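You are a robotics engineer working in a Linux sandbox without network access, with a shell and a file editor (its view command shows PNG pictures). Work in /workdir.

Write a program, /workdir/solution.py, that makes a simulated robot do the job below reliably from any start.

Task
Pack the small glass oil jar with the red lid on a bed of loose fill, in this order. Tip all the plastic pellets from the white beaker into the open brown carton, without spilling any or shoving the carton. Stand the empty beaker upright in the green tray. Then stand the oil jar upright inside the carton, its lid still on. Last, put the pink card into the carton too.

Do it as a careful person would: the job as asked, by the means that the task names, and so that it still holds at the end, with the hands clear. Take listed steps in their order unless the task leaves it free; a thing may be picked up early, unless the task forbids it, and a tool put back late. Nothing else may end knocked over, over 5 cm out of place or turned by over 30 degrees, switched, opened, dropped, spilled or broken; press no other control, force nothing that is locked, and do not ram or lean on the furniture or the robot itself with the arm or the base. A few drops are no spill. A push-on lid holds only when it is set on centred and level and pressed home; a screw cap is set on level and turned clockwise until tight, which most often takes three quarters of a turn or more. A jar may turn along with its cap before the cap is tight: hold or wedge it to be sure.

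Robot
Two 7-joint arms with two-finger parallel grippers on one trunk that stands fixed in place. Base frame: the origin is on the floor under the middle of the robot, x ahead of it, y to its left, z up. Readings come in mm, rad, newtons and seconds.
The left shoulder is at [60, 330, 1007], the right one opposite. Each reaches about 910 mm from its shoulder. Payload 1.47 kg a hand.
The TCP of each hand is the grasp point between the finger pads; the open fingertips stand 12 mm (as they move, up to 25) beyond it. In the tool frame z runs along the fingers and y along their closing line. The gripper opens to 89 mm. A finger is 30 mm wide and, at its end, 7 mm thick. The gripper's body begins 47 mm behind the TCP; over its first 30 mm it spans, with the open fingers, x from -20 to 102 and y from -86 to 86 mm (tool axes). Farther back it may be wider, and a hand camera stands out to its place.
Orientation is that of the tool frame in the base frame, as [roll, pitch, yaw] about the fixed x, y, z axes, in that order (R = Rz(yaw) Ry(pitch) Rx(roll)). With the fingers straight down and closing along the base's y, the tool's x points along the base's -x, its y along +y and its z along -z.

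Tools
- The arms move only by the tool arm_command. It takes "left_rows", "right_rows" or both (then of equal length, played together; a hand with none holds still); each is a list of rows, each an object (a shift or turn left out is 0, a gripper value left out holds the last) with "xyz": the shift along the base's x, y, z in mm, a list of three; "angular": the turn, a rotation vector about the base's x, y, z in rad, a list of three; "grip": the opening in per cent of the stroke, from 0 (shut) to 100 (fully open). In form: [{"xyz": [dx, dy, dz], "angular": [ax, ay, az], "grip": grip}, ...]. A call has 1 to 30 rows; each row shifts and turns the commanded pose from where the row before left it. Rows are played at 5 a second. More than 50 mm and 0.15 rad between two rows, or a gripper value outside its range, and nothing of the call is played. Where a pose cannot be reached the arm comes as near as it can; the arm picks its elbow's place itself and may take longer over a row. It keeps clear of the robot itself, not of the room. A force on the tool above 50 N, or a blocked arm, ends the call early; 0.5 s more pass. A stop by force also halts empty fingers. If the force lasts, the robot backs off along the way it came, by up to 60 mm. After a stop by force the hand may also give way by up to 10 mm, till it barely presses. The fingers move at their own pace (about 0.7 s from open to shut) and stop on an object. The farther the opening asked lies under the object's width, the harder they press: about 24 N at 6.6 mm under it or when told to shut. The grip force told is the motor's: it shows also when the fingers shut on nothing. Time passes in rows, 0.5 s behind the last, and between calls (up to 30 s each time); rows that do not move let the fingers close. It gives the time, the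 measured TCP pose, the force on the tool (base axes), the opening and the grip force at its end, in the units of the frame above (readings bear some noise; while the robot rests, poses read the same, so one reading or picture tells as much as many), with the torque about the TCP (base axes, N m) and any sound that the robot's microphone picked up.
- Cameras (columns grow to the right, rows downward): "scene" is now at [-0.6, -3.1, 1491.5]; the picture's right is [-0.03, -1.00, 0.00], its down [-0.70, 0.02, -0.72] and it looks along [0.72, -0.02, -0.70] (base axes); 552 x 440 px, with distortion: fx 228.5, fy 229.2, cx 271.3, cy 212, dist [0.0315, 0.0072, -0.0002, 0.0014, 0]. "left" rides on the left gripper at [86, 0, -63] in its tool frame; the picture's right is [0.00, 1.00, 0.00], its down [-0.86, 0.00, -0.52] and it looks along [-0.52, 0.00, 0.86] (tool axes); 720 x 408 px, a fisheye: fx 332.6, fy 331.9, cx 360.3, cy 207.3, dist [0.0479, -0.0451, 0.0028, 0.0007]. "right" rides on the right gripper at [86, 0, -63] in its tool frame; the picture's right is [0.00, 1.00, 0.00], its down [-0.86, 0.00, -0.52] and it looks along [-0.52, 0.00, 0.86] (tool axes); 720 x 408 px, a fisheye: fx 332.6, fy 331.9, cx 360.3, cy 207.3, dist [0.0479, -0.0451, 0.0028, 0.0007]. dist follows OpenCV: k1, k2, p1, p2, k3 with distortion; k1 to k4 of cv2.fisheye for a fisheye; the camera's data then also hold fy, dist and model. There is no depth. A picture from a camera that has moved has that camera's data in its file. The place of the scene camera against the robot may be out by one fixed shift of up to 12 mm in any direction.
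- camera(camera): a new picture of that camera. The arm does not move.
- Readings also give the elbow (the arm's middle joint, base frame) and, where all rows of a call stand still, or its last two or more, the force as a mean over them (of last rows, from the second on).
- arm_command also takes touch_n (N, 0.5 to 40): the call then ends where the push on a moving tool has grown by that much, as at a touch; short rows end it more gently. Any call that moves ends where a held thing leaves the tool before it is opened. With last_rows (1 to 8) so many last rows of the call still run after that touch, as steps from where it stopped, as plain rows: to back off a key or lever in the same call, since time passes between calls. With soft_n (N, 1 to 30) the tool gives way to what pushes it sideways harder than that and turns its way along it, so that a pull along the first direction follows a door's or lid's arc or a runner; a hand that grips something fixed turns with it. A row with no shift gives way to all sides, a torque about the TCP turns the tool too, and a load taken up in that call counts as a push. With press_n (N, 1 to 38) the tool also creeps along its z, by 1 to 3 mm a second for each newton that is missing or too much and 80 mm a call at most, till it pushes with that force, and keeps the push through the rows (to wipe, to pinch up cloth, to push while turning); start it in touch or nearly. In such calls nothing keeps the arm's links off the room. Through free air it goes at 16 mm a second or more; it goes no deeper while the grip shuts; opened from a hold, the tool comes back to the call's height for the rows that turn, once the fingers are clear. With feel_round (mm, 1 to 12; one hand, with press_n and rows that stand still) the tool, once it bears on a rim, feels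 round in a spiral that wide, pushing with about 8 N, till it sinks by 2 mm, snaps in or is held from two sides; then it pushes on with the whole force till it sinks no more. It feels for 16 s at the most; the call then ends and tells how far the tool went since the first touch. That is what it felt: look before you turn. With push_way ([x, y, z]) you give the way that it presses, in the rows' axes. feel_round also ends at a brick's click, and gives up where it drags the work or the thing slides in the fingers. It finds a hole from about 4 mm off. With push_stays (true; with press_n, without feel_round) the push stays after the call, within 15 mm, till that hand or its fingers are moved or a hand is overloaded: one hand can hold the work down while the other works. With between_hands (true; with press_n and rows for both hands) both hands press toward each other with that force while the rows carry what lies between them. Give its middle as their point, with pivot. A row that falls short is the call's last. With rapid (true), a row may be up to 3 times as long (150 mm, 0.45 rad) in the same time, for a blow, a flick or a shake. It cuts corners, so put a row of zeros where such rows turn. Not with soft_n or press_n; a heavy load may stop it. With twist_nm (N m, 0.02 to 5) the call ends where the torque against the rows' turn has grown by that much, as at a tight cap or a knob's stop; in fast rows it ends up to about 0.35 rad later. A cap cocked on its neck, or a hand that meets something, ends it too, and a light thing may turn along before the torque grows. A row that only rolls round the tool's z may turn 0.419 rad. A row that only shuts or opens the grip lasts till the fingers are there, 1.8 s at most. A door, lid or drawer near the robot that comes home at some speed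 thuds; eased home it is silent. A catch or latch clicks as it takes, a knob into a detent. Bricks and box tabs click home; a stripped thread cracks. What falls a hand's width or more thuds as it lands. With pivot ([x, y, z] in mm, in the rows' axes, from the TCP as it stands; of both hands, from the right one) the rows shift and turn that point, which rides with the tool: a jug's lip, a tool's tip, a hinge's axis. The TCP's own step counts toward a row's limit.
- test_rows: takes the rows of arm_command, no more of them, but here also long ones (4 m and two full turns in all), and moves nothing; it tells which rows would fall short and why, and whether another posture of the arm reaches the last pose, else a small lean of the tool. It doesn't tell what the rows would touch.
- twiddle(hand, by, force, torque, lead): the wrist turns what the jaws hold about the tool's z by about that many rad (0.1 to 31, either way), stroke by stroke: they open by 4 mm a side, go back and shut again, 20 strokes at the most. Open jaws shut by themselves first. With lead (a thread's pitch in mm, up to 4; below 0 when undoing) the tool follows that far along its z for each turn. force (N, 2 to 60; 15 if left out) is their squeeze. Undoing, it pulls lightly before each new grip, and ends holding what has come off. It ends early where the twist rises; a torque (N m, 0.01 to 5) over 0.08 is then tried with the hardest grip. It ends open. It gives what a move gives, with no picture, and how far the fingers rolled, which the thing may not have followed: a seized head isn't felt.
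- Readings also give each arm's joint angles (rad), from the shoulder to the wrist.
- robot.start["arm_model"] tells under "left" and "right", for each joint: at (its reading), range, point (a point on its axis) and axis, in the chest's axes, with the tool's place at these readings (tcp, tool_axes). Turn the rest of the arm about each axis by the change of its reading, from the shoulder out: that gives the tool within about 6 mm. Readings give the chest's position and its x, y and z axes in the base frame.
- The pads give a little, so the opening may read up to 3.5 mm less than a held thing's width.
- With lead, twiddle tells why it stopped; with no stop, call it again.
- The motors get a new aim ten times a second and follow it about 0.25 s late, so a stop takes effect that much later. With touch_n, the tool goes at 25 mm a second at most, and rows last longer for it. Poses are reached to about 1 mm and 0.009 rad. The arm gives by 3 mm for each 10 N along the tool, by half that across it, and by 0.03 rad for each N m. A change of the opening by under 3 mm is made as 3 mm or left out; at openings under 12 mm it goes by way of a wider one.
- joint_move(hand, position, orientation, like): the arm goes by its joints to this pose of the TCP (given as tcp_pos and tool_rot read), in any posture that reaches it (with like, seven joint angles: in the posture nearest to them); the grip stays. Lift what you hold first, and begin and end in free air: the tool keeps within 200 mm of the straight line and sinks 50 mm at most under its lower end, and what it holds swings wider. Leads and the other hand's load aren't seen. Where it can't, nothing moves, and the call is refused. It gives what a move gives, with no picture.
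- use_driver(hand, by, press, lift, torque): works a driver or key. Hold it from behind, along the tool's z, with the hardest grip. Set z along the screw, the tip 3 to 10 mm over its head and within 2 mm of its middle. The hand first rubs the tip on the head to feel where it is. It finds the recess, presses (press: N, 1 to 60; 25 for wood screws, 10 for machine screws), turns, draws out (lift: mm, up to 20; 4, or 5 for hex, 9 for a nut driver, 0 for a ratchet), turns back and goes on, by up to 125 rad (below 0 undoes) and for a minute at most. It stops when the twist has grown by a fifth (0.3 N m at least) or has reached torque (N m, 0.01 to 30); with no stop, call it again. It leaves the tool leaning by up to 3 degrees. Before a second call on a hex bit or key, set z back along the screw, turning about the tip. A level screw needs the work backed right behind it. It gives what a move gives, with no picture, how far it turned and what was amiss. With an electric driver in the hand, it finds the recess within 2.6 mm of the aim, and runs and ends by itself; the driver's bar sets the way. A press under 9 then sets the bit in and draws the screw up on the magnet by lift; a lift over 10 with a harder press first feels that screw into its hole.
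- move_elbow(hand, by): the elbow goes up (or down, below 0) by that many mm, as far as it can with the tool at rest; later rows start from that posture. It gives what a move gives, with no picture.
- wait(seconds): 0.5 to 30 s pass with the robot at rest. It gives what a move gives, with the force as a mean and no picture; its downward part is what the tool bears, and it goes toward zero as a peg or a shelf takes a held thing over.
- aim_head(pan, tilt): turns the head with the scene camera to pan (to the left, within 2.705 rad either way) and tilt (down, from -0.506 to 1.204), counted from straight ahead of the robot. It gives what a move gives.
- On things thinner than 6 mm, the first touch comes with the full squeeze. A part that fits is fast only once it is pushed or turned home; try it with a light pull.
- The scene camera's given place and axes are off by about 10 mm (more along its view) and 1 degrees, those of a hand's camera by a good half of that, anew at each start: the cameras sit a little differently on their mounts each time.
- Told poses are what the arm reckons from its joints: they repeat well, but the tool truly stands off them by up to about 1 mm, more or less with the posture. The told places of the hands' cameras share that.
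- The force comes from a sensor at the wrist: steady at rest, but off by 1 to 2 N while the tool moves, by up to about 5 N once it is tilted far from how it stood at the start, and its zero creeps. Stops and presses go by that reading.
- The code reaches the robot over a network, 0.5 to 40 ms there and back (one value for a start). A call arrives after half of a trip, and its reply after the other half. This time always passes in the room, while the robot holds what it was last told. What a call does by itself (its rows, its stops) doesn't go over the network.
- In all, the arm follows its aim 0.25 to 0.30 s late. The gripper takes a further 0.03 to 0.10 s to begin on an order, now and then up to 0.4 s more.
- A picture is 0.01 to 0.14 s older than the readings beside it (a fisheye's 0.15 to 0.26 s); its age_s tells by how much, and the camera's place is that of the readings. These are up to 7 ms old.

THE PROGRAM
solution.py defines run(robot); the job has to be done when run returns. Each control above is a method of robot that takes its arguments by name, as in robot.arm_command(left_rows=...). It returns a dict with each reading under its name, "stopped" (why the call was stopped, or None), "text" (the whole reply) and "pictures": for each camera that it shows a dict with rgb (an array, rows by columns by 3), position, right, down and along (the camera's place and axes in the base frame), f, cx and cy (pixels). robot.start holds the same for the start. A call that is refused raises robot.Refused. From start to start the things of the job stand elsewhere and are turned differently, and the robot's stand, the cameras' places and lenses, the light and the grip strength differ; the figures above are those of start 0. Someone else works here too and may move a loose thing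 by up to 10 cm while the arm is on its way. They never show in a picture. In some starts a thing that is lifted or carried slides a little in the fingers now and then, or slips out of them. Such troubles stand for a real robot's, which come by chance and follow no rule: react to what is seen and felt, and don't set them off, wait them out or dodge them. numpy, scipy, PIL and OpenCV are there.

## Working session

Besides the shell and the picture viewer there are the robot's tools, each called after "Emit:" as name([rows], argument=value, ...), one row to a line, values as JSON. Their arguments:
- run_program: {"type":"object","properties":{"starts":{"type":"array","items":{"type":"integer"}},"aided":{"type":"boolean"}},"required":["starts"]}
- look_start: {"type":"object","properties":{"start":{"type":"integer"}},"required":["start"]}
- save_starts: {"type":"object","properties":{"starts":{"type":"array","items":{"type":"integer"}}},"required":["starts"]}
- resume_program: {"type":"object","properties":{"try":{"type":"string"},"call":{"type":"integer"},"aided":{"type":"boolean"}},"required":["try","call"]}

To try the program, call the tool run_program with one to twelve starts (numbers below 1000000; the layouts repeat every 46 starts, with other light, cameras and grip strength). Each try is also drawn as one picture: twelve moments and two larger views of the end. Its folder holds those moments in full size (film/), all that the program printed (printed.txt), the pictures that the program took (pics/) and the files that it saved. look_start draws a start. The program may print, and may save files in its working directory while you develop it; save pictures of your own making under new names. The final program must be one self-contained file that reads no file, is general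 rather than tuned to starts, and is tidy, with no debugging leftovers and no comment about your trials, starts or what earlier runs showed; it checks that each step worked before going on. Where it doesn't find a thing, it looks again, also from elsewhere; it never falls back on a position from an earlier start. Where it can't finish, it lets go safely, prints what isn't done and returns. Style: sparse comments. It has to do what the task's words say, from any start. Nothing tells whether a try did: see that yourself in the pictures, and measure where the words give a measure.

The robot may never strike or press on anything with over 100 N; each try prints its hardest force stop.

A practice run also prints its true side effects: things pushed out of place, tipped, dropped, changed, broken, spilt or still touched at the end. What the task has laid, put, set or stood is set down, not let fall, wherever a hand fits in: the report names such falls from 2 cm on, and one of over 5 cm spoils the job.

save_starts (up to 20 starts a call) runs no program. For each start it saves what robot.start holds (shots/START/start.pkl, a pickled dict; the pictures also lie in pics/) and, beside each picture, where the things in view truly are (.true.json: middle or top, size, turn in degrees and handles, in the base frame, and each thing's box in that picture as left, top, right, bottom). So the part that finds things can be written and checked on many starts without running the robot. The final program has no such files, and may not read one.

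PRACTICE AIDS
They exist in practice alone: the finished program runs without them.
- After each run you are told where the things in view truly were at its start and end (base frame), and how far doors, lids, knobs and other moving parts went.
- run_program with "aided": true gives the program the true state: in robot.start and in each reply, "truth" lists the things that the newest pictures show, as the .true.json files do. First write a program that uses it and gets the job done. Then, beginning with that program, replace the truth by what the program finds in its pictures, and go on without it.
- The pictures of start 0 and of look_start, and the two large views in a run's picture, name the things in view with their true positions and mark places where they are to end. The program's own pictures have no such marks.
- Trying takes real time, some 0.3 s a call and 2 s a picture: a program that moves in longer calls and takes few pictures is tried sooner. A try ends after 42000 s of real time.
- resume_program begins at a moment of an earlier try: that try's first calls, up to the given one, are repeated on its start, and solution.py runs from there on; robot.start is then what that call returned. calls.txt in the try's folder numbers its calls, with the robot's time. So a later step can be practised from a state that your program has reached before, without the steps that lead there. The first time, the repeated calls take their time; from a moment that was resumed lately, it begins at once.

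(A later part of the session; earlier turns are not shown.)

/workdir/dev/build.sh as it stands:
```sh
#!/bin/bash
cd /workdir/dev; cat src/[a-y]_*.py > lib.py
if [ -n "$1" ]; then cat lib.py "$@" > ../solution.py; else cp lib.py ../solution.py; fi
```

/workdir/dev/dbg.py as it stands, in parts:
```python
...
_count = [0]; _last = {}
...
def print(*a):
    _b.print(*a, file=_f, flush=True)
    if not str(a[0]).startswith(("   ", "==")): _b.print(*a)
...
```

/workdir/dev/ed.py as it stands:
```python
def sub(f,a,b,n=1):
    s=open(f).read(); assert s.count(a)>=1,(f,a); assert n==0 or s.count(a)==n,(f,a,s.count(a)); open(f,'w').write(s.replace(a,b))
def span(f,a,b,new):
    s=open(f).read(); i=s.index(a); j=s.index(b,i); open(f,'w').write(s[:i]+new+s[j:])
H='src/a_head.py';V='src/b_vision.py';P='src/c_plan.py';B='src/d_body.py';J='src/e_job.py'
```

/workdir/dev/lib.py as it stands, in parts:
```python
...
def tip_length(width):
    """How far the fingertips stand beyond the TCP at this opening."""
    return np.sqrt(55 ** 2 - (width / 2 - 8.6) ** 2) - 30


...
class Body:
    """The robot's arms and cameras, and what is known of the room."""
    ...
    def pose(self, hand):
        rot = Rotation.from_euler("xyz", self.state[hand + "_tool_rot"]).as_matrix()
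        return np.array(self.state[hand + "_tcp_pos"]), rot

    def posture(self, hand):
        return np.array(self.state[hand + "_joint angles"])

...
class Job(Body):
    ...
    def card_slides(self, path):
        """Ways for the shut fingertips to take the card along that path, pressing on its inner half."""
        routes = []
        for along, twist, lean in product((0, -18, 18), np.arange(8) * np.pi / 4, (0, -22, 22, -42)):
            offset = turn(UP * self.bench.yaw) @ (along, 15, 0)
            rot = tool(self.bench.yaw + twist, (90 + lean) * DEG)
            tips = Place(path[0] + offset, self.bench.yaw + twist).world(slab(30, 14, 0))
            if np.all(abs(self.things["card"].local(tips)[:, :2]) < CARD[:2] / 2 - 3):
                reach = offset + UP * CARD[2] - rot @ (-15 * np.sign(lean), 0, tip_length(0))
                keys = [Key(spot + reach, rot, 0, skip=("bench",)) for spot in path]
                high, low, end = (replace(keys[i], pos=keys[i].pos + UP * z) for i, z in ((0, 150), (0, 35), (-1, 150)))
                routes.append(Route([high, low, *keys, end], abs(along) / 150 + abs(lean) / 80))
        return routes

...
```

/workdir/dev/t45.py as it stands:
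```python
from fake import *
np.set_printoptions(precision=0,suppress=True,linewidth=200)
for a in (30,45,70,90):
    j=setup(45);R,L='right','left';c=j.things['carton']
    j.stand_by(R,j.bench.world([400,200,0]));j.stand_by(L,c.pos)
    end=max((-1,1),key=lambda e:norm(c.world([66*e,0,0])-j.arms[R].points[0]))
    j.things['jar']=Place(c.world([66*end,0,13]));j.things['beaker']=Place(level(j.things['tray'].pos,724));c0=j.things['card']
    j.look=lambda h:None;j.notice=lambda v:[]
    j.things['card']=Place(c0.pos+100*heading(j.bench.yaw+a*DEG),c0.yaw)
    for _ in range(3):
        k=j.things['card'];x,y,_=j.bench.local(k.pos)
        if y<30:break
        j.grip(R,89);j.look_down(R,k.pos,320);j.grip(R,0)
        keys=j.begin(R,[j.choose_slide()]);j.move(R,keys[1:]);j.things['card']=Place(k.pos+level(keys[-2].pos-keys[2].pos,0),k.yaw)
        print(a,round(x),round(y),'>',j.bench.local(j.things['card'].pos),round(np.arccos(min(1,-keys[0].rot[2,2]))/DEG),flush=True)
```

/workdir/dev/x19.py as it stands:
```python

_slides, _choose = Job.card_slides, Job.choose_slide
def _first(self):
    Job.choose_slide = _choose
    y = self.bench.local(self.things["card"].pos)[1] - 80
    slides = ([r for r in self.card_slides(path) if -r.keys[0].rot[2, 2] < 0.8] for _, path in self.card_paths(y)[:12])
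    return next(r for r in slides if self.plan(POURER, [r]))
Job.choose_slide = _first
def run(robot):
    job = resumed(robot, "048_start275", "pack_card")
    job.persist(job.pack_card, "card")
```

```bash
cd /workdir/dev; ./build.sh; grep -v "   plan" ../runs/052_start275/dbg.txt | cut -c1-200
```

```text
   step pack_card at call 99
   look 102 t=172 from [ 325. -388. 1211.] carton [-2.1 -0.9] tray [4.6 1.1] beaker [-1.1 -1.1] jar [-2.4  0.1] card [-1.3 -2. ]
   grip 103 right 88.7 0.1 [0.2, -0.2, -0.2] [365.7, -291.3, 1171.7]
   look 106 t=180 from [ 743.    7. 1045.] carton [-1.2  0.6] jar [-2.7  4.3] card [-1.3  0. ]
   find_edge None
   grip 107 right 0.0 22.4 [-0.4, 0.6, -0.4] [732.1, -23.4, 938.0]
While card: the right hand fell short.
   look 117 t=196 from [751.  16. 975.] jar [-3.7  5.9] card [-0.4  0.8]
   grip 118 right 88.7 0.2 [-0.1, 0.4, -0.2] [738.4, -7.3, 866.5]
   look 121 t=200 from [ 744.    8. 1045.] carton [-1.5  0.3] jar [-2.4  4. ] card [-1.  -0.1]
   find_edge None
   grip 122 right 0.0 19.0 [-0.4, 0.6, -0.1] [732.7, -22.2, 937.8]
   look 127 t=218 from [780.  44. 845.] card [-0.9 -0.4]
   stop 128 arm_command stopped in row 4 (right hand): TOUCH [([-0.9, -0.2, 1.4], [0.0, -0.04, -0.02], [743.8, -3.4, 750.9])]
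   MOVED 130 arm_command card [ -77. -103.    0.] to [ 673. -102.  721.] tilt 0 yaw 145.0
   MOVED 131 arm_command card [-31. -40.   0.] to [ 642. -142.  721.] tilt 0 yaw 144.0
   grip 134 right 88.7 0.0 [-0.6, 0.3, -0.1] [598.9, -192.2, 898.1]
   look 137 t=239 from [ 624. -155. 1044.] carton [-1.7  2.3] tray [0.2 1.7] beaker [-1.8  0.7] card [-0.6  0.8]
   find_edge (np.float64(-44.75), 285.7)
   grip 138 right 0.0 22.3 [-0.3, 0.3, 0.0] [607.9, -183.7, 937.4]
   look 143 t=251 from [642. -41. 818.] card [-0.  -0.2]
   stop 144 arm_command stopped in row 8 (right hand): TOUCH [([-0.3, 0.1, 0.6], [0.0, -0.03, 0.01], [650.4, -132.0, 747.1])]
   MOVED 146 arm_command card [-31. -32.   0.] to [ 611. -174.  721.] tilt 0 yaw 145.0
   grip 149 right 88.7 0.1 [0.1, -0.2, -0.1] [612.2, -169.9, 895.1]
   look 152 t=266 from [ 618. -152. 1044.] beaker [-1. -0.] card [-1.  -0.2]
   find_edge (np.float64(-45.0), 285.1)
   pinch [76.0, 127.0, 90.0, 0.0] 18 [39.5  0.  69.3] 1.72 card [393.8  22.4   0. ]
   grip 153 right 29.5 0.0 [-0.5, 0.2, -0.3] [618.5, -185.1, 937.5]
   look 156 t=273 from [ 572. -314.  862.] card [0.  0.9]
   grip 159 right 2.3 24.5 [-0.9, 0.8, -0.2] [547.9, -190.6, 722.1]
   MOVED 160 arm_command card [-10. -15.   0.] to [ 600. -189.  722.] tilt 0 yaw 145.0
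   grip 161 right 14.0 0.0 [-1.0, 1.2, -0.6] [537.7, -204.8, 722.2]
   grip 163 right 2.3 24.3 [-1.2, 1.2, -0.3] [548.0, -190.2, 722.0]
   INHAND 164 card [41.3 -0.  31.7] tilt 0 tooltilt 0 -90 w 2.3
   INHAND 170 card [40.6 -0.1 35.3] tilt 67 tooltilt -67 -23 w 2.3
   look 172 t=300 from [ 327.  378. 1212.] carton [ 0.5 -0.3] jar [-3.4  4. ]
   INHAND 173 card [39.8  0.1 40.1] tilt 67 tooltilt -67 -23 w 2.3
   stop 174 arm_command stopped in row 17 (right hand): TOUCH [([-0.2, 0.0, 0.3], [-0.02, -0.08, -0.01], [550.8, 159.8, 802.7])]
   stop 175 arm_command stopped in row 3 (right hand): TOUCH [([-0.2, 0.0, 0.3], [-0.05, -0.12, -0.03], [550.8, 159.8, 802.7])]
   rise card 14.8
   release card [([551.0, 160.0, 788.0], 67), ([516.0, 146.0, 794.0], 75), ([516.0, 146.0, 994.0], 75)]
   INHAND 176 card [39.3  5.3 41. ] tilt 57 tooltilt -67 -23 w 22.0
   grip 176 right 22.0 0.0 [0.0, 0.1, -0.2] [550.8, 159.8, 802.6]
   MOVED 177 arm_command card [-19. -11. -31.] to [562. 121. 732.] tilt 9 yaw 111.0
   MOVED 178 arm_command card [-4. -6. -1.] to [558. 115. 731.] tilt 10 yaw 106.0
   grip 179 right 88.7 0.1 [0.0, 0.2, -0.2] [515.4, 145.5, 1008.6]
   look 182 t=320 from [ 590.  148. 1115.] carton [-0.8  0.8] tray [0.2 1.7] jar [0.6 2. ] card [-1.   0.7] tilt10
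```

```bash
cd /workdir/dev; cat >> x19.py <<'EOF'
_c3 = Body.call
def _c4(self, control, **a):
    r = _c3(self, control, **a)
    if 107 < _count[0] < 122 and control in ("arm_command", "joint_move"):
        print("   T", _count[0], control, self.posture("right").round(2).tolist(), self.pose("right")[0], r["right_force"], r["text"].split("\n")[0][:260])
    return r
Body.call = _c4
EOF
./build.sh dbg.py x19.py
```

```text
(no output)
```

Emit:
resume_program(try="048_start275", call=99, aided=true)

```text
start 275: the program ran to its end; ended at 323 s after 83 calls; force stops 0; side effects: none; picture: runs/053_start275/film.png
truly, at the start (base frame, mm): pellet beaker middle [665.0, -129.0, 785.0], turned 124.0 degrees; packing carton middle [588.0, 140.0, 780.0], turned 32.0 degrees; tray middle [817.0, -277.0, 737.0], turned -33.0 degrees; oil jar middle [761.0, 291.0, 782.0], turned -1.0 degrees; lot card middle [750.0, 2.0, 721.0], turned 144.0 degrees
truly, at the end (base frame, mm): pellet beaker middle [823.0, -274.0, 789.0], turned 100.0 degrees; packing carton middle [588.0, 140.0, 780.0], turned 32.0 degrees; tray middle [817.0, -277.0, 737.0], turned -33.0 degrees; oil jar middle [641.0, 178.0, 798.0], turned 32.0 degrees; lot card middle [564.0, 107.0, 732.0], turned 98.0 degrees; lid middle [641.0, 179.0, 864.0], turned 32.0 degrees
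While card: the right hand fell short.
```

```bash
cd /workdir/dev; ./build.sh; sed -n 1,30p ../runs/053_start275/dbg.txt | cut -c1-400
```

```text
   step pack_card at call 99
   plan [3] (0.05, 'direct') (0.0s)
   look 102 t=172 from [ 326. -388. 1211.] carton [-2.1 -0.9] tray [4.4 0.7] beaker [-1.1 -1.1] jar [-2.4  0.1] card [-1.3 -2. ]
   grip 103 right 88.7 0.0 [-0.5, -0.1, -0.2] [365.7, -291.3, 1171.6]
   plan [14] (0.12, 'direct') (0.1s)
   look 106 t=180 from [ 744.    7. 1045.] carton [-1.1  0.5] jar [-2.5  4. ] card [-1.1 -0.1]
   find_edge None
   plan [0] None (0.0s)
   grip 107 right 0.0 22.8 [-0.6, 0.2, -0.3] [732.3, -23.5, 937.7]
   plan [24] (0.88, [0.9, 0.8, -0.7, 1.5, 1.4, 0.6, -1.3]) (0.2s)
   plan [24] (0.88, [0.9, 0.8, -0.6, 1.5, 1.4, 0.6, -1.3]) (0.2s)
   T 108 joint_move [0.14, 0.8, 0.32, 1.48, 0.33, 0.52, -0.82] [709.  -17.5 831.8] [-0.6, 0.3, -0.1] t: 183.8
   T 109 joint_move [0.48, 0.81, -0.12, 1.47, 0.83, 0.54, -1.04] [714.2 -22.9 808.8] [-0.2, 0.5, 0.1] t: 185.2
   T 110 joint_move [0.83, 0.81, -0.56, 1.46, 1.34, 0.55, -1.29] [740.4  -7.3 879.8] [-0.2, 0.2, -0.2] t: 186.5
   T 111 arm_command [0.74, 1.02, -0.42, 1.38, 1.57, 0.44, -1.53] [740.5  -6.6 765. ] [-0.4, 0.0, 0.0] t: 188.7
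   T 112 arm_command [0.72, 1.05, -0.39, 1.35, 1.61, 0.43, -1.58] [741.9  -6.2 750.1] [-5.7, -0.9, 14.6] t: 190.1
While card: the right hand fell short.
   T 114 arm_command [0.82, 0.82, -0.53, 1.47, 1.35, 0.52, -1.3] [737.9  -7.8 866.7] [-0.2, 0.6, -0.2] t: 193.5
   plan [3] (0.0, 'direct') (0.0s)
   T 115 arm_command [0.82, 0.82, -0.53, 1.47, 1.35, 0.52, -1.3] [738.1  -7.9 866.5] [-0.3, 0.6, -0.2] t: 194.7
   look 117 t=196 from [750.  16. 975.] jar [-4.   5.7] card [-0.5  0.5]
   grip 118 right 88.7 0.1 [-0.2, 0.5, -0.2] [738.1, -7.8, 866.6]
   T 118 arm_command [0.82, 0.82, -0.53, 1.47, 1.35, 0.52, -1.3] [738.1  -7.8 866.6] [-0.2, 0.5, -0.2] t: 197.6
   plan [14] (0.01, 'direct') (0.1s)
   T 119 arm_command [0.77, 0.72, -0.59, 1.4, 1.12, 0.8, -1.26] [732.7 -21.6 937.5] [0.0, 0.4, -0.2] t: 199.3
   look 121 t=200 from [ 745.    9. 1045.] carton [-1.6 -0.3] jar [-2.3  4.1] card [-0.6  0.2]
   find_edge None
   plan [0] None (0.0s)
   grip 122 right 0.0 19.0 [-0.3, 0.3, -0.2] [732.7, -21.4, 937.1]
   plan [72] (1.36, [1.1, 0.6, -0.5, 1.5, 0.4, 0.8, 1.3]) (0.3s)
```

```bash
cd /workdir/dev; python - <<'EOF'
from ed import *
sub(J, 'rot @ (-15 * np.sign(lean), 0, tip_length(0))', 'rot @ (15 * np.sign(lean), 0, tip_length(0))')
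EOF
./build.sh; OMP_NUM_THREADS=1 python t45.py 2>&1 | tail -8; sed -i 's/107 < _count\[0\] < 122/107 < _count[0] < 140/' x19.py; ./build.sh dbg.py x19.py
```

```text
30 525 216 > [375.  12.   0.] 42
Traceback (most recent call last):
  File "/workdir/dev/t45.py", line 14, in <module>
    keys=j.begin(R,[j.choose_slide()]);j.move(R,keys[1:]);j.things['card']=Place(k.pos+level(keys[-2].pos-keys[2].pos,0),k.yaw)
                    ~~~~~~~~~~~~~~^^
  File "/workdir/dev/lib.py", line 1405, in choose_slide
    raise Trouble("there is no way to slide the card to the edge")
lib.Trouble: there is no way to slide the card to the edge
```

Emit:
resume_program(try="048_start275", call=99, aided=true)

```text
start 275: the program ran to its end; ended at 332 s after 84 calls; force stops 0; side effects: none; picture: runs/054_start275/film.png
truly, at the start (base frame, mm): pellet beaker middle [665.0, -129.0, 785.0], turned 124.0 degrees; packing carton middle [588.0, 140.0, 780.0], turned 32.0 degrees; tray middle [817.0, -277.0, 737.0], turned -33.0 degrees; oil jar middle [761.0, 291.0, 782.0], turned -1.0 degrees; lot card middle [750.0, 2.0, 721.0], turned 144.0 degrees
truly, at the end (base frame, mm): pellet beaker middle [823.0, -274.0, 789.0], turned 100.0 degrees; packing carton middle [588.0, 140.0, 780.0], turned 32.0 degrees; tray middle [817.0, -277.0, 737.0], turned -33.0 degrees; oil jar middle [642.0, 179.0, 798.0], turned 32.0 degrees; lot card middle [594.0, 127.0, 735.0], turned 111.0 degrees; lid middle [643.0, 179.0, 865.0], turned 32.0 degrees
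```

```bash
cd /workdir/dev; ./build.sh; grep -v "   plan" ../runs/054_start275/dbg.txt | cut -c1-200
```

```text
   step pack_card at call 99
   look 102 t=172 from [ 326. -388. 1211.] carton [-2.1 -0.9] tray [4.3 0.7] beaker [-1.1 -1.1] jar [-2.4  0.1] card [-1.3 -2. ]
   grip 103 right 88.7 0.1 [-0.3, 0.2, -0.2] [365.7, -291.3, 1171.6]
   look 106 t=180 from [ 744.    7. 1044.] carton [-1.2  0.6] jar [-2.6  4. ] card [-1.3 -0. ]
   find_edge None
   grip 107 right 0.0 22.7 [-0.3, 0.6, -0.1] [731.8, -23.5, 937.6]
   T 108 joint_move [0.14, 0.81, 0.3, 1.45, 0.3, 0.53, -0.77] [721.5 -26.5 835.3] [-0.7, 0.3, 0.0] t: 183.8
   T 109 joint_move [0.48, 0.84, -0.14, 1.4, 0.78, 0.57, -0.97] [732.2 -27.6 819.2] [-0.2, 0.4, 0.0] t: 185.2
   T 110 joint_move [0.83, 0.86, -0.59, 1.35, 1.26, 0.59, -1.16] [755.6   9.3 899.9] [-0.5, 0.7, -0.4] t: 186.6
   T 111 arm_command [0.74, 1.04, -0.45, 1.29, 1.46, 0.47, -1.38] [756.1   9.  784.2] [-0.3, 0.4, -0.1] t: 188.8
   T 112 arm_command [0.72, 1.1, -0.41, 1.25, 1.5, 0.44, -1.43] [755.9   8.4 757.6] [-0.2, 0.7, -0.2] t: 190.2
   look 114 t=191 from [767.  32. 866.] card [-0.5 -0.3]
   stop 115 arm_command stopped in row 10 (right hand): TOUCH [([0.0, 0.6, -0.2], [-0.03, -0.03, -0.06], [756.4, 8.5, 750.9])]
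   T 115 arm_command [0.71, 1.11, -0.4, 1.24, 1.51, 0.44, -1.44] [756.4   8.5 750.9] [0.0, 0.6, -0.2] t: 193.8
   T 116 arm_command [0.71, 1.11, -0.4, 1.24, 1.51, 0.43, -1.44] [756.    8.9 750.7] [-1.2, 0.2, 3.1] t: 195.0
   MOVED 117 arm_command card [-51. -49.   0.] to [699. -47. 721.] tilt 0 yaw 143.0
   T 117 arm_command [0.68, 0.88, -0.32, 1.6, 1.76, 0.39, -1.84] [699.5 -44.7 750.5] [0.8, 1.3, 2.6] t: 199.0
   T 118 arm_command [0.69, 0.85, -0.32, 1.62, 1.72, 0.39, -1.8] [698.9 -46.8 763.1] [-0.4, 0.6, -0.2] t: 200.1
   T 119 arm_command [0.8, 0.59, -0.47, 1.72, 1.31, 0.46, -1.4] [699.  -46.3 898.8] [-0.4, 0.6, -0.2] t: 202.5
   grip 120 right 88.7 0.1 [-0.9, 0.4, 0.0] [699.1, -46.2, 898.3]
   T 120 arm_command [0.8, 0.59, -0.47, 1.72, 1.32, 0.46, -1.4] [699.1 -46.2 898.3] [-0.9, 0.4, 0.0] t: 204.3
   T 121 arm_command [0.79, 0.45, -0.54, 1.79, 1.09, 0.65, -1.38] [674.7 -77.4 937.5] [-0.6, 0.2, -0.3] t: 205.8
   look 123 t=207 from [ 687.  -47. 1044.] carton [-1.4  1.4] beaker [-1.1 -1.1] jar [-1.8  5.5] card [-0.6 -0. ]
   find_edge (np.float64(-44.5), 286.2)
   grip 124 right 0.0 18.8 [-0.2, 0.3, -0.2] [674.9, -77.3, 937.2]
   T 124 arm_command [0.79, 0.45, -0.54, 1.78, 1.09, 0.65, -1.38] [674.9 -77.3 937.2] [-0.2, 0.3, -0.2] t: 208.6
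   T 125 arm_command [0.86, 0.78, -0.68, 1.38, 0.82, 0.87, -0.84] [710.4 -32.6 899.3] [-0.3, 0.1, -0.3] t: 223.7
   T 126 arm_command [0.79, 0.93, -0.53, 1.42, 0.93, 0.66, -0.95] [710.  -32.7 783.9] [-0.2, 0.2, -0.3] t: 225.9
   T 127 arm_command [0.79, 0.99, -0.53, 1.4, 0.98, 0.64, -0.99] [710.5 -32.6 757.6] [-0.1, 0.2, 0.0] t: 227.2
   look 129 t=228 from [746.  15. 852.] card [ 0.  -0.2]
   stop 130 arm_command stopped in row 9 (right hand): TOUCH [([-0.6, 0.4, 0.8], [-0.05, -0.05, -0.04], [710.4, -32.4, 750.8])]
   T 130 arm_command [0.78, 1.0, -0.52, 1.39, 0.98, 0.63, -0.99] [710.4 -32.4 750.8] [-0.6, 0.4, 0.8] t: 230.7
   T 131 arm_command [0.78, 1.0, -0.52, 1.39, 0.99, 0.63, -0.99] [710.6 -32.4 750.7] [-1.6, 0.1, 3.0] t: 231.9
   MOVED 132 arm_command card [ -68. -107.    0.] to [ 630. -155.  721.] tilt 0 yaw 143.0
   T 132 arm_command [0.73, 0.68, -0.47, 1.92, 1.14, 0.48, -1.4] [ 632.3 -152.   750.6] [0.5, 1.6, 3.9] t: 238.5
   MOVED 133 arm_command card [-10. -16.   0.] to [ 620. -171.  721.] tilt 0 yaw 142.0
   T 133 arm_command [0.71, 0.65, -0.46, 1.97, 1.16, 0.46, -1.45] [ 620.9 -169.2  750.6] [0.8, 1.6, 3.9] t: 239.8
   T 134 arm_command [0.73, 0.62, -0.48, 1.99, 1.12, 0.48, -1.41] [ 620.1 -169.6  763.7] [-0.2, 0.3, -0.4] t: 241.0
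   T 135 arm_command [0.9, 0.35, -0.72, 2.0, 0.72, 0.66, -1.08] [ 620.9 -169.6  898.1] [-0.4, 0.1, -0.6] t: 243.4
   grip 136 right 88.7 0.0 [-0.3, 0.2, -0.4] [621.0, -169.7, 898.0]
   T 136 arm_command [0.9, 0.35, -0.72, 2.0, 0.72, 0.66, -1.08] [ 621.  -169.7  898. ] [-0.3, 0.2, -0.4] t: 245.0
   T 137 arm_command [0.83, 0.14, -0.64, 2.17, 1.04, 0.51, -1.44] [ 609.8 -181.5  937.3] [-0.5, 0.6, -0.3] t: 246.7
   look 139 t=248 from [ 626. -153. 1044.] carton [-1.9  2. ] tray [0.5 1.7] beaker [-1.7  0.6] card [-1.1  0.2]
   find_edge (np.float64(-45.0), 285.4)
   grip 140 right 0.0 22.4 [-0.4, 0.6, -0.3] [610.0, -181.6, 937.1]
   look 145 t=259 from [621. -68. 819.] card [-0.7 -0.6]
   stop 146 arm_command stopped in row 9 (right hand): TOUCH [([-0.2, -0.4, 0.5], [0.05, -0.04, 0.01], [629.9, -158.9, 746.9])]
   MOVED 148 arm_command card [-11. -13.   0.] to [ 609. -184.  721.] tilt 0 yaw 143.0
   grip 151 right 88.7 0.1 [0.1, -0.2, 0.1] [615.9, -173.9, 894.6]
   look 154 t=273 from [ 620. -156. 1045.] beaker [-1.2  0. ] card [-0.8 -0.2]
   find_edge (np.float64(-45.0), 284.9)
   pinch [76.0, 127.0, 90.0, 0.0] 10 [39.5  0.  69.3] 1.44 card [399.6  14.2   0. ]
   grip 155 right 29.5 0.0 [-0.9, 0.2, -0.3] [621.4, -189.3, 938.3]
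   look 158 t=281 from [ 565. -325.  862.] card [0.2 0.4]
   grip 161 right 2.3 24.2 [-0.8, 1.2, -0.3] [550.1, -194.6, 722.7]
   MOVED 162 arm_command card [-6. -8.  0.] to [ 602. -192.  722.] tilt 0 yaw 143.0
   grip 163 right 14.0 0.1 [-1.3, 1.0, -0.3] [543.7, -202.2, 722.8]
   grip 165 right 2.3 24.5 [-1.0, 1.1, 0.0] [550.2, -193.7, 722.6]
   INHAND 166 card [40.2  0.2 32.7] tilt 0 tooltilt 0 -90 w 2.3
   look 173 t=306 from [ 327.  378. 1212.] carton [ 0.4 -0.3] jar [-1.8  5.5]
   stop 175 arm_command stopped in row 23 (right hand): TOUCH [([0.1, 0.5, 1.0], [-0.02, -0.09, 0.0], [558.7, 162.1, 793.7])]
   rise card 5.8
   release card [([559.0, 162.0, 788.0], 67), ([524.0, 134.0, 778.0], 75), ([524.0, 134.0, 978.0], 75)]
   INHAND 176 card [47.1  9.4 32.4] tilt 45 tooltilt -67 -23 w 22.0
   grip 176 right 22.0 0.1 [-0.3, 0.2, -0.6] [559.1, 162.5, 793.6]
   MOVED 177 arm_command card [ -2.  -6. -25.] to [594. 127. 735.] tilt 1 yaw 111.0
   grip 179 right 88.7 0.1 [0.3, -0.1, 0.0] [524.5, 134.3, 983.7]
   look 182 t=327 from [ 591.  149. 1114.] carton [-0.8  0.8] tray [0.5 1.7] jar [0.9 1.1] tilt1 card [-1.   0.2] tilt1
```

```bash
cd /workdir/dev && ls && cat build.sh && wc -l src/* ../solution.py && cat t20.py && cat t43.py
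```

```text
a.txt
b.txt
base.py
bench_truth.pkl
build.sh
cam.py
dbg.py
e1.py
e2.py
e3.py
e4.py
e5.py
e6.py
ed.py
f.py
fake.py
fing.pkl
kin.py
lay.py
lib.py
m0.png
m1.png
m2.png
m3.png
mont.py
o.png
off
pic.py
sol_039.py
sol_044.py
sol_049.py
src
src_v1
src_v2
src_v3
src_v4
src_v5
sum.sh
t1.py
t10.py
t11.py
t12.py
t13.py
t14.py
t15.py
t16.py
t17.py
t18.py
t19.py
t2.py
t20.py
t21.py
t22.py
t23.py
t24.py
t25.py
t26.py
t27.py
t28.py
t29.py
t3.py
t30.py
t31.py
t32.py
t33.py
t34.py
t35.py
t36.py
t37.py
t4.py
t40.py
t41.py
t42.py
t43.py
t44.py
t45.py
t5.py
t6.py
t7.py
t8.py
t9.py
v.py
x1.py
x10.py
x11.py
x12.py
x13.py
x14.py
x15.py
x16.py
x17.py
x18.py
x19.py
x2.py
x3.py
x4.py
x5.py
x6.py
x7.py
x8.py
x9.py
#!/bin/bash
cd /workdir/dev; cat src/[a-y]_*.py > lib.py
if [ -n "$1" ]; then cat lib.py "$@" > ../solution.py; else cp lib.py ../solution.py; fi
    78 src/a_head.py
   309 src/b_vision.py
   214 src/c_plan.py
   262 src/d_body.py
   693 src/e_job.py
  1556 ../solution.py
  3112 total
from fake import *
import sys,time
np.set_printoptions(precision=1,suppress=True,linewidth=200)
log=[]
_b=Body.begin
def begin(self,hand,stages,free=True):
    t=time.time();best=self.plan(hand,stages,free)
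    if not best:raise Trouble('no way '+str([len(s) for s in stages])+sys._getframe(1).f_code.co_name)
    keys=best[3][0].keys;a=self.arms[hand];room=self.room(hand)
    q=(self.posture(hand) if best[1] is None else best[1])[None];gap=99
    for k in keys:
        p,R,_,_=a.links(q);n=8
        for i in range(1,n+1):
            q,_=a.solve(q,p+(k.pos-p)*i/n,turn(turn_between(R,k.rot)*i/n)@R,3);gap=min(gap,a.gaps(q,k,room).min())
    if len(keys)>1:log.append(f'{best[0]:.1f}/{gap:.0f}'+('' if best[1] is None else 'j'))
    if best[1] is None:self.move(hand,keys[:1])
    elif not self.transfer(hand,best[1],keys[0]):log.append('NOSWING');return begin(self,hand,stages,free)
    return keys
Body.begin=begin
def one(s,shake=0):
    j=setup(s);log.clear();R,L='right','left';rng=np.random.default_rng(s+shake);t=time.time()
    try:
        j.stand_by(R,j.bench.world([400,200,0]));j.stand_by(L,j.bench.world([200,250,0]))
        log.append('grasp');k=j.begin(R,[j.beaker_grasps(),j.pours(),j.beaker_stands()]);j.move(R,k[1:]);j.held[R]='beaker'
        log.append('pour');k=j.begin(R,[j.pours(),j.beaker_stands()],False);j.move(R,k[1:])
        tilt=k[3].rot@k[0].rot.T@UP;c=j.things['carton'];bed=c.local(k[3].pos+tilt*(58+POUR_THROW));j.bed=level(bed,13)
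        j.stand_by(L,j.things['tray'].pos)
        log.append('stand');k=j.begin(R,[j.beaker_stands()]);j.move(R,k[1:]);j.held[R]=None;j.things['beaker']=Place(level(k[1].pos,724))
        j.stand_by(R,c.pos)
        log.append('jar');k=j.begin(L,j.jar_stages());j.move(L,k[1:]);j.held[L]='jar';log.append(str(np.array(j.jar_grasp)/DEG))
        k=j.begin(L,[j.jar_stands(*j.jar_grasp)],False);j.move(L,k[1:]);j.held[L]=None;j.things['jar']=Place(c.world(j.bed))
        j.stand_by(L,c.pos)
        if shake:
            while True:
                c0=j.things['card'];c=Place(c0.pos+heading(rng.uniform(0,7))*rng.uniform(50,100),c0.yaw);pts=c.world(grid(Place(np.zeros(3)),np.linspace(-63,63,9),np.linspace(-38,38,7)).reshape(-1,3))
                if j.bench.local(c.pos)[1]>15 and j.bench.local(c.pos)[0]>40 and box(j.things['carton'],CARTON)(pts).min()>8 and box(j.things['tray'],TRAY)(pts).min()>8 and j.room(R)['basket'](pts).min()>8:break
            j.things['card']=c;c=j.things['carton']
        log.append('slide');j.grip(R,0);c0=j.things['card'];k=j.begin(R,[j.choose_slide()]);j.move(R,k[1:]);c1=Place(c0.pos+level(k[-2].pos-k[2].pos,0)+6*heading(45*DEG),c0.yaw)
        log.append(f'{j.bench.local(c0.pos)[:2].round()}>{j.bench.local(c1.pos)[0]:.0f} th{wrap(c0.yaw-j.bench.yaw,np.pi)/DEG:.0f} lean{np.arccos(min(1,-k[0].rot[2,2]))/DEG:.0f}')
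        p=j.choose_pinch(c1);log.append(f'pinch{p.kind[0]:.0f},{p.kind[2]},{p.kind[3]} dr{p.draw:.0f}');k=j.begin(R,[[p]]);j.move(R,k[1:]);j.grip(R,0);j.held[R]='card'
        log.append('lay');j.robot.trail=[];t1=j.robot.t;k=j.begin(R,[j.card_lays(p)]);log.append(f'out{max([0]+[j.room(R)["bench"](level(x,0)) for x in j.robot.trail]):.0f} {j.robot.t-t1:.0f}s');j.move(R,k[1:]);log.append(f'h{(k[1].rot@turn([0,-p.kind[3]*DEG,0]))[2,2]*-p.kind[0]:.0f}>{k[2].pos[2]-724-4-24:.0f}')
    except Trouble as e:log.append('FAIL '+str(e))
    print(s,*log,f'{j.robot.t:.0f}s cpu {time.time()-t:.0f}',flush=True)
if __name__=='__main__':
    for s in eval(sys.argv[1]):one(s,int(sys.argv[2]) if len(sys.argv)>2 else 0)
"""Slides for cards moved 100 mm in eight directions."""
from fake import *
import sys,time
np.set_printoptions(precision=0,suppress=True,linewidth=200)
for s in eval(sys.argv[1]):
    j=setup(s);R,L='right','left';c=j.things['carton']
    j.stand_by(R,j.bench.world([400,200,0]));j.stand_by(L,c.pos)
    end=max((-1,1),key=lambda e:norm(c.world([66*e,0,0])-j.arms[R].points[0]))
    j.things['jar']=Place(c.world([66*end,0,13]));j.things['beaker']=Place(level(j.things['tray'].pos,724));c0=j.things['card'];j.grip(R,0)
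    for a in range(0,360,45):
        k=Place(c0.pos+100*heading(j.bench.yaw+a*DEG),c0.yaw);pts=k.world(grid(Place(np.zeros(3)),np.linspace(-63,63,9),np.linspace(-38,38,7)).reshape(-1,3))
        g=[box(c,CARTON)(pts).min(),box(j.things['tray'],TRAY)(pts).min(),j.room(R)['basket'](pts).min()]
        if j.bench.local(k.pos)[1]<15 or min(g)<3:continue
        j.things['card']=k;t=time.time()
        try:r=j.choose_slide();b=j.plan(R,[r]);o=f'{b[0]:.1f} lean{np.arccos(min(1,-b[3][0].keys[0].rot[2,2]))/DEG:.0f}' if b else 'flaky'
        except Trouble:o='FAIL paths %d'%len(j.card_paths(12))
        print(s,a,j.bench.local(k.pos)[:2],np.array(g),'reach',round(norm((k.pos-j.arms[R].points[0])[:2])),o,f'{time.time()-t:.0f}s',flush=True)
```

```bash
cd /workdir/dev && ./build.sh && (timeout 560 python3 t20.py "range(0,46,2)" > a.txt 2>&1 & timeout 560 python3 t20.py "range(1,46,2)" > b.txt 2>&1; wait); cat a.txt b.txt | sort -n | cut -c1-230
```

```text
0 grasp 0.9/30j pour 0.5/29 stand 0.3/21 jar 0.2/25 [ 90. 180.] 0.1/28 slide 0.1/38 [451.  38.]>451 th4 lean0 pinch76,90,15 dr16 2.6/33j lay 1.2/12 out0 6s h70>26 101s cpu 14
1 grasp 0.9/33j pour 0.4/29 stand 0.3/22 jar 0.2/25 [70.  0.] 0.1/28 slide 0.3/25 [308.  65.]>400 th-90 lean0 pinch127,-90,0 dr0 2.7/39j lay 2.0/14j out0 7s h112>40 104s cpu 22
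2 grasp 1.0/33j pour 0.5/27 stand 0.2/22 jar 0.6/22j [ 70. 180.] 0.1/27 slide 0.1/53 [397.  92.]>450 th8 lean0 pinch76,90,15 dr14 2.4/32j lay 1.2/13 out0 5s h70>26 111s cpu 16
3 grasp 0.8/30j pour 0.4/33 stand 0.2/22 jar 0.4/25j [ 90. 180.] 0.1/28 slide 0.1/46 [343.  41.]>425 th-24 lean0 pinch76,-90,15 dr6 2.4/33j lay 1.5/12j out28 7s h70>26 104s cpu 16
4 grasp 1.0/33j pour 0.6/28 stand 0.4/28 jar 0.5/25j [ 70. 180.] 0.1/27 slide 0.1/52 [532.  97.]>532 th78 lean0 pinch127,-90,0 dr0 2.7/41j lay 2.0/14j out0 6s h112>40 109s cpu 17
5 grasp 2.0/25j pour 1.4/15 stand 0.2/22 jar 0.3/25 [90.  0.] 0.1/28 slide 0.1/39 [443.  68.]>443 th43 lean0 pinch76,90,15 dr4 2.2/32j lay 1.8/13j out9 5s h70>26 104s cpu 16
6 grasp 0.9/33j pour 0.4/28 stand 0.2/24 jar 0.1/25 [ 90. 180.] 0.0/28 slide 0.2/24 [353.  70.]>425 th73 lean0 pinch127,-90,15 dr0 3.0/37j lay 2.9/8j out56 6s h112>40 102s cpu 21
7 grasp 0.8/30j pour 0.3/31 stand 0.1/24 jar 0.2/25 [90.  0.] 0.1/27 slide 0.1/47 [438.  59.]>400 th29 lean0 pinch76,90,15 dr5 2.4/33j lay 1.3/12 out0 6s h70>26 101s cpu 16
8 grasp 1.7/33j pour 1.3/16 stand 0.1/24 jar 0.2/25 [90.  0.] 0.1/28 slide 0.1/36 [280.  70.]>400 th60 lean0 pinch127,-90,30 dr0 3.1/38j lay 2.3/12j out12 7s h112>40 109s cpu 20
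9 grasp 1.1/33j pour 0.6/30 stand 0.5/26 jar 0.2/25 [70.  0.] 0.1/27 slide 0.1/42 [408.  58.]>408 th-62 lean0 pinch127,-90,0 dr10 2.2/33 lay 1.9/15j out35 5s h112>40 103s cpu 22
10 grasp 1.8/33j pour 1.3/15 stand 0.1/24 jar 0.4/25j [ 90. 180.] 0.0/28 slide 0.1/39 [332.  44.]>332 th0 lean0 pinch76,-90,0 dr16 2.3/31j lay 1.4/13j out0 6s h70>26 103s cpu 17
11 grasp 1.8/24j pour 1.2/16 stand 0.1/24 jar 0.5/19 [ 90. 180.] 0.0/28 slide 0.1/35 [308.  65.]>375 th-90 lean0 pinch127,90,0 dr0 3.2/39j lay 2.3/12j out0 5s h112>40 101s cpu 17
12 grasp 1.1/32j pour 0.6/28 stand 0.4/28 jar 0.2/25 [ 90. 180.] 0.1/28 slide 0.1/48 [410.  66.]>410 th20 lean0 pinch76,90,15 dr7 2.4/32j lay 1.2/12 out0 6s h70>26 104s cpu 14
13 grasp 0.7/33j pour 0.3/29 stand 0.1/24 jar 0.2/25 [ 90. 180.] 0.1/28 slide 0.1/43 [374.  86.]>374 th-6 lean0 pinch76,-90,15 dr15 2.5/33j lay 1.5/13j out0 7s h70>26 100s cpu 19
14 grasp 0.8/33j pour 0.3/30 stand 0.2/24 jar 0.2/25 [70.  0.] 0.1/28 slide 0.1/40 [354.  49.]>354 th82 lean0 pinch127,-90,15 dr0 2.6/40 lay 2.2/12 out0 6s h112>40 105s cpu 18
15 grasp 1.8/26j pour 1.3/15 stand 0.1/24 jar 0.2/25 [70.  0.] 0.1/28 slide 0.1/42 [352.  61.]>450 th62 lean0 pinch127,90,15 dr10 3.2/28j lay 2.3/12j out0 7s h112>40 110s cpu 21
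16 grasp 0.9/30j pour 0.4/25 stand 0.2/24 jar 0.2/25 [90.  0.] 0.1/27 slide 0.1/42 [438.  49.]>438 th20 lean0 pinch76,90,0 dr10 2.5/33j lay 1.7/11 out0 3s h70>26 99s cpu 16
17 grasp 0.8/33j pour 0.3/29 stand 0.1/24 jar 0.2/25 [70.  0.] 0.1/28 slide 0.1/38 [355.  59.]>500 th-42 lean0 pinch76,-90,15 dr4 2.3/33j lay 1.5/13j out0 6s h70>26 103s cpu 21
18 grasp 0.8/33j pour 0.3/29 stand 0.2/24 jar 0.2/25 [70.  0.] 0.1/28 slide 0.1/46 [434.  58.]>434 th21 lean0 pinch76,90,15 dr7 2.4/32j lay 1.2/13 out0 5s h70>26 101s cpu 14
19 grasp 1.1/33j pour 0.6/29 stand 0.5/25 jar 0.1/25 [ 90. 180.] 0.0/28 slide 0.2/36 [273. 159.]>273 th-85 lean0 pinch127,-90,30 dr0 3.4/36j lay 2.8/9j out0 8s h112>40 105s cpu 19
20 grasp 0.8/33j pour 0.3/29 stand 0.1/24 jar 0.2/25 [70.  0.] 0.1/28 slide 0.1/42 [369.  61.]>369 th-87 lean0 pinch127,-90,0 dr0 2.6/38j lay 1.9/15j out0 6s h112>40 102s cpu 19
21 grasp 0.8/28j pour 0.3/28 stand 0.1/24 jar 0.5/25j [ 90. 180.] 0.1/28 slide 0.1/39 [432.  68.]>432 th-53 lean0 pinch127,-90,0 dr19 2.4/32 lay 2.1/14j out0 7s h112>40 107s cpu 23
22 grasp 0.9/32j pour 0.5/28 stand 0.3/21 jar 0.4/25j [ 90. 180.] 0.1/28 slide 0.2/53 [392. 215.]>392 th-3 lean0 pinch76,-90,15 dr16 2.5/33j lay 1.5/12j out0 7s h70>26 104s cpu 19
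23 grasp 0.7/33j pour 0.4/29 stand 0.2/22 jar 0.2/25 [70.  0.] 0.1/28 slide 0.4/27 [307.  65.]>375 th-90 lean22 pinch127,-90,0 dr0 2.1/39 lay 1.9/15j out0 7s h112>40 97s cpu 27
24 grasp 1.7/33j pour 1.2/16 stand 0.2/24 jar 0.2/25 [ 90. 180.] 0.1/28 slide 0.1/46 [247.  51.]>450 th-30 lean0 pinch76,-90,15 dr5 2.2/33j lay 1.4/13j out0 7s h70>26 104s cpu 20
25 grasp 1.1/32j pour 0.6/29 stand 0.4/27 jar 0.1/25 [ 90. 180.] 0.1/28 slide 0.1/43 [408.  50.]>408 th26 lean0 pinch76,90,15 dr6 2.3/33j lay 1.5/12j out0 5s h70>26 100s cpu 16
26 grasp 0.8/33j pour 0.3/30 stand 0.1/24 jar 0.2/25 [90.  0.] 0.0/28 slide 0.1/41 [359.  73.]>359 th-90 lean0 pinch127,-90,30 dr0 3.4/38j lay 2.7/9j out0 9s h112>40 103s cpu 19
27 grasp 0.4/32 pour 0.3/30 stand 0.1/24 jar 0.2/23 [70.  0.] 0.0/28 slide 0.1/56 [250.  63.]>475 th75 lean0 pinch127,-90,0 dr0 2.7/40j lay 1.9/15j out0 5s h112>40 91s cpu 23
28 grasp 0.8/32 pour 0.6/28 stand 0.4/28 jar 0.2/25 [90.  0.] 0.1/28 slide 0.1/60 [342. 151.]>342 th-83 lean0 pinch127,-90,0 dr0 2.0/37 lay 1.9/15j out12 7s h112>40 93s cpu 22
29 grasp 0.8/33j pour 0.3/29 stand 0.2/24 jar 0.2/25 [90.  0.] 0.1/28 slide 0.5/35 [367. 245.]>425 th10 lean22 pinch76,90,15 dr12 2.6/32j lay 1.2/12 out0 6s h70>26 105s cpu 25
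30 grasp 0.8/29j pour 0.3/32 stand 0.2/23 jar 0.2/25 [70.  0.] 0.1/28 slide 0.1/40 [354.  67.]>354 th-4 lean0 pinch76,-90,15 dr16 2.4/33j lay 1.5/12j out0 7s h70>26 103s cpu 15
31 grasp 0.8/33j pour 0.3/30 stand 0.1/24 jar 0.2/25 [70.  0.] 0.1/28 slide 0.1/42 [342.  90.]>342 th79 lean0 pinch127,-90,30 dr0 3.4/40j lay 2.8/9j out0 8s h112>40 104s cpu 18
32 grasp 0.8/33j pour 0.3/30 stand 0.2/24 jar 0.5/25j [ 70. 180.] 0.1/28 slide 0.1/49 [367.  68.]>367 th88 lean0 pinch127,-90,15 dr0 2.9/39j lay 2.2/12j out1 4s h112>40 104s cpu 18
33 grasp 0.8/29j pour 0.3/32 stand 0.1/24 jar 0.1/25 [ 90. 180.] 0.0/28 slide 0.2/31 [308.  65.]>350 th-90 lean0 pinch127,-90,15 dr0 3.0/39j lay 2.1/11 out0 6s h112>40 101s cpu 17
34 grasp 1.7/33j pour 1.2/16 stand 0.1/24 jar 0.2/25 [70.  0.] 0.1/28 slide 0.1/35 [265.  32.]>400 th12 lean0 pinch76,90,15 dr10 2.0/31 lay 1.4/13j out0 3s h70>26 107s cpu 18
35 grasp 0.8/33j pour 0.3/30 stand 0.1/24 jar 0.2/25 [90.  0.] 0.1/28 slide 0.1/41 [335. 119.]>375 th83 lean0 pinch127,-90,0 dr0 2.8/40j lay 2.0/14j out65 7s h112>40 106s cpu 21
36 grasp 1.7/31j pour 1.2/15 stand 0.1/24 jar 0.2/25 [ 90. 180.] 0.1/28 slide 0.1/43 [431.  48.]>431 th18 lean0 pinch76,90,15 dr7 2.1/31 lay 1.4/13j out0 4s h70>26 99s cpu 16
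37 grasp 0.8/33j pour 0.3/31 stand 0.1/24 jar 0.2/25 [ 90. 180.] 0.0/28 slide 0.1/45 [349.  44.]>400 th15 lean0 pinch76,90,15 dr8 2.5/31j lay 1.2/12 out0 6s h70>26 101s cpu 17
38 grasp 0.8/32j pour 0.3/32 stand 0.2/24 jar 0.1/25 [90.  0.] 0.0/27 slide 0.1/43 [430.  39.]>430 th-23 lean0 pinch76,-90,15 dr6 2.2/32j lay 1.5/12j out0 6s h70>26 100s cpu 17
39 grasp 1.8/25j pour 1.3/16 stand 0.2/23 jar 0.7/19 [50.  0.] 0.2/22 slide 0.1/42 [471.  98.]>471 th6 lean0 pinch76,90,15 dr15 2.3/33j lay 1.3/13 out0 4s h70>26 102s cpu 18
40 grasp 1.6/33j pour 1.1/23 stand 0.6/22 jar 0.2/25 [70.  0.] 0.1/26 slide 0.2/23 [151.  82.]>375 th11 lean0 pinch76,90,15 dr11 2.2/32j lay 1.3/13 out0 4s h70>26 105s cpu 20
41 grasp 1.0/29j pour 0.5/27 stand 0.1/24 jar 0.7/25j [ 70. 180.] 0.2/27 slide 0.1/28 [156.  38.]>300 th20 lean0 pinch76,90,15 dr7 3.0/32j lay 2.1/13j out0 5s h70>26 115s cpu 20
42 grasp 1.8/33j pour 1.2/16 stand 0.1/24 jar 0.2/25 [90.  0.] 0.0/28 slide 0.2/31 [308.  65.]>425 th-90 lean0 pinch127,90,0 dr0 3.0/39j lay 2.1/12 out0 4s h112>40 102s cpu 20
43 grasp 1.9/31j pour 1.4/16 stand 0.3/21 jar 0.2/25 [90.  0.] 0.1/27 slide 0.1/39 [412.  56.]>412 th10 lean0 pinch76,90,0 dr13 2.4/33j lay 1.6/17 out0 4s h70>42 102s cpu 14
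44 grasp 0.9/33j pour 0.3/32 stand 0.2/24 jar 0.2/25 [90.  0.] 0.1/28 slide 0.1/37 [308.  65.]>400 th-90 lean0 pinch127,-90,0 dr0 2.7/39j lay 2.0/14j out0 6s h112>40 102s cpu 21
45 grasp 0.8/27j pour 0.3/31 stand 0.1/24 jar 0.2/25 [70.  0.] 0.0/28 slide 0.7/54 [368. 246.]>400 th9 lean22 pinch76,90,15 dr13 2.3/32j lay 1.5/12j out0 7s h70>26 105s cpu 21
```

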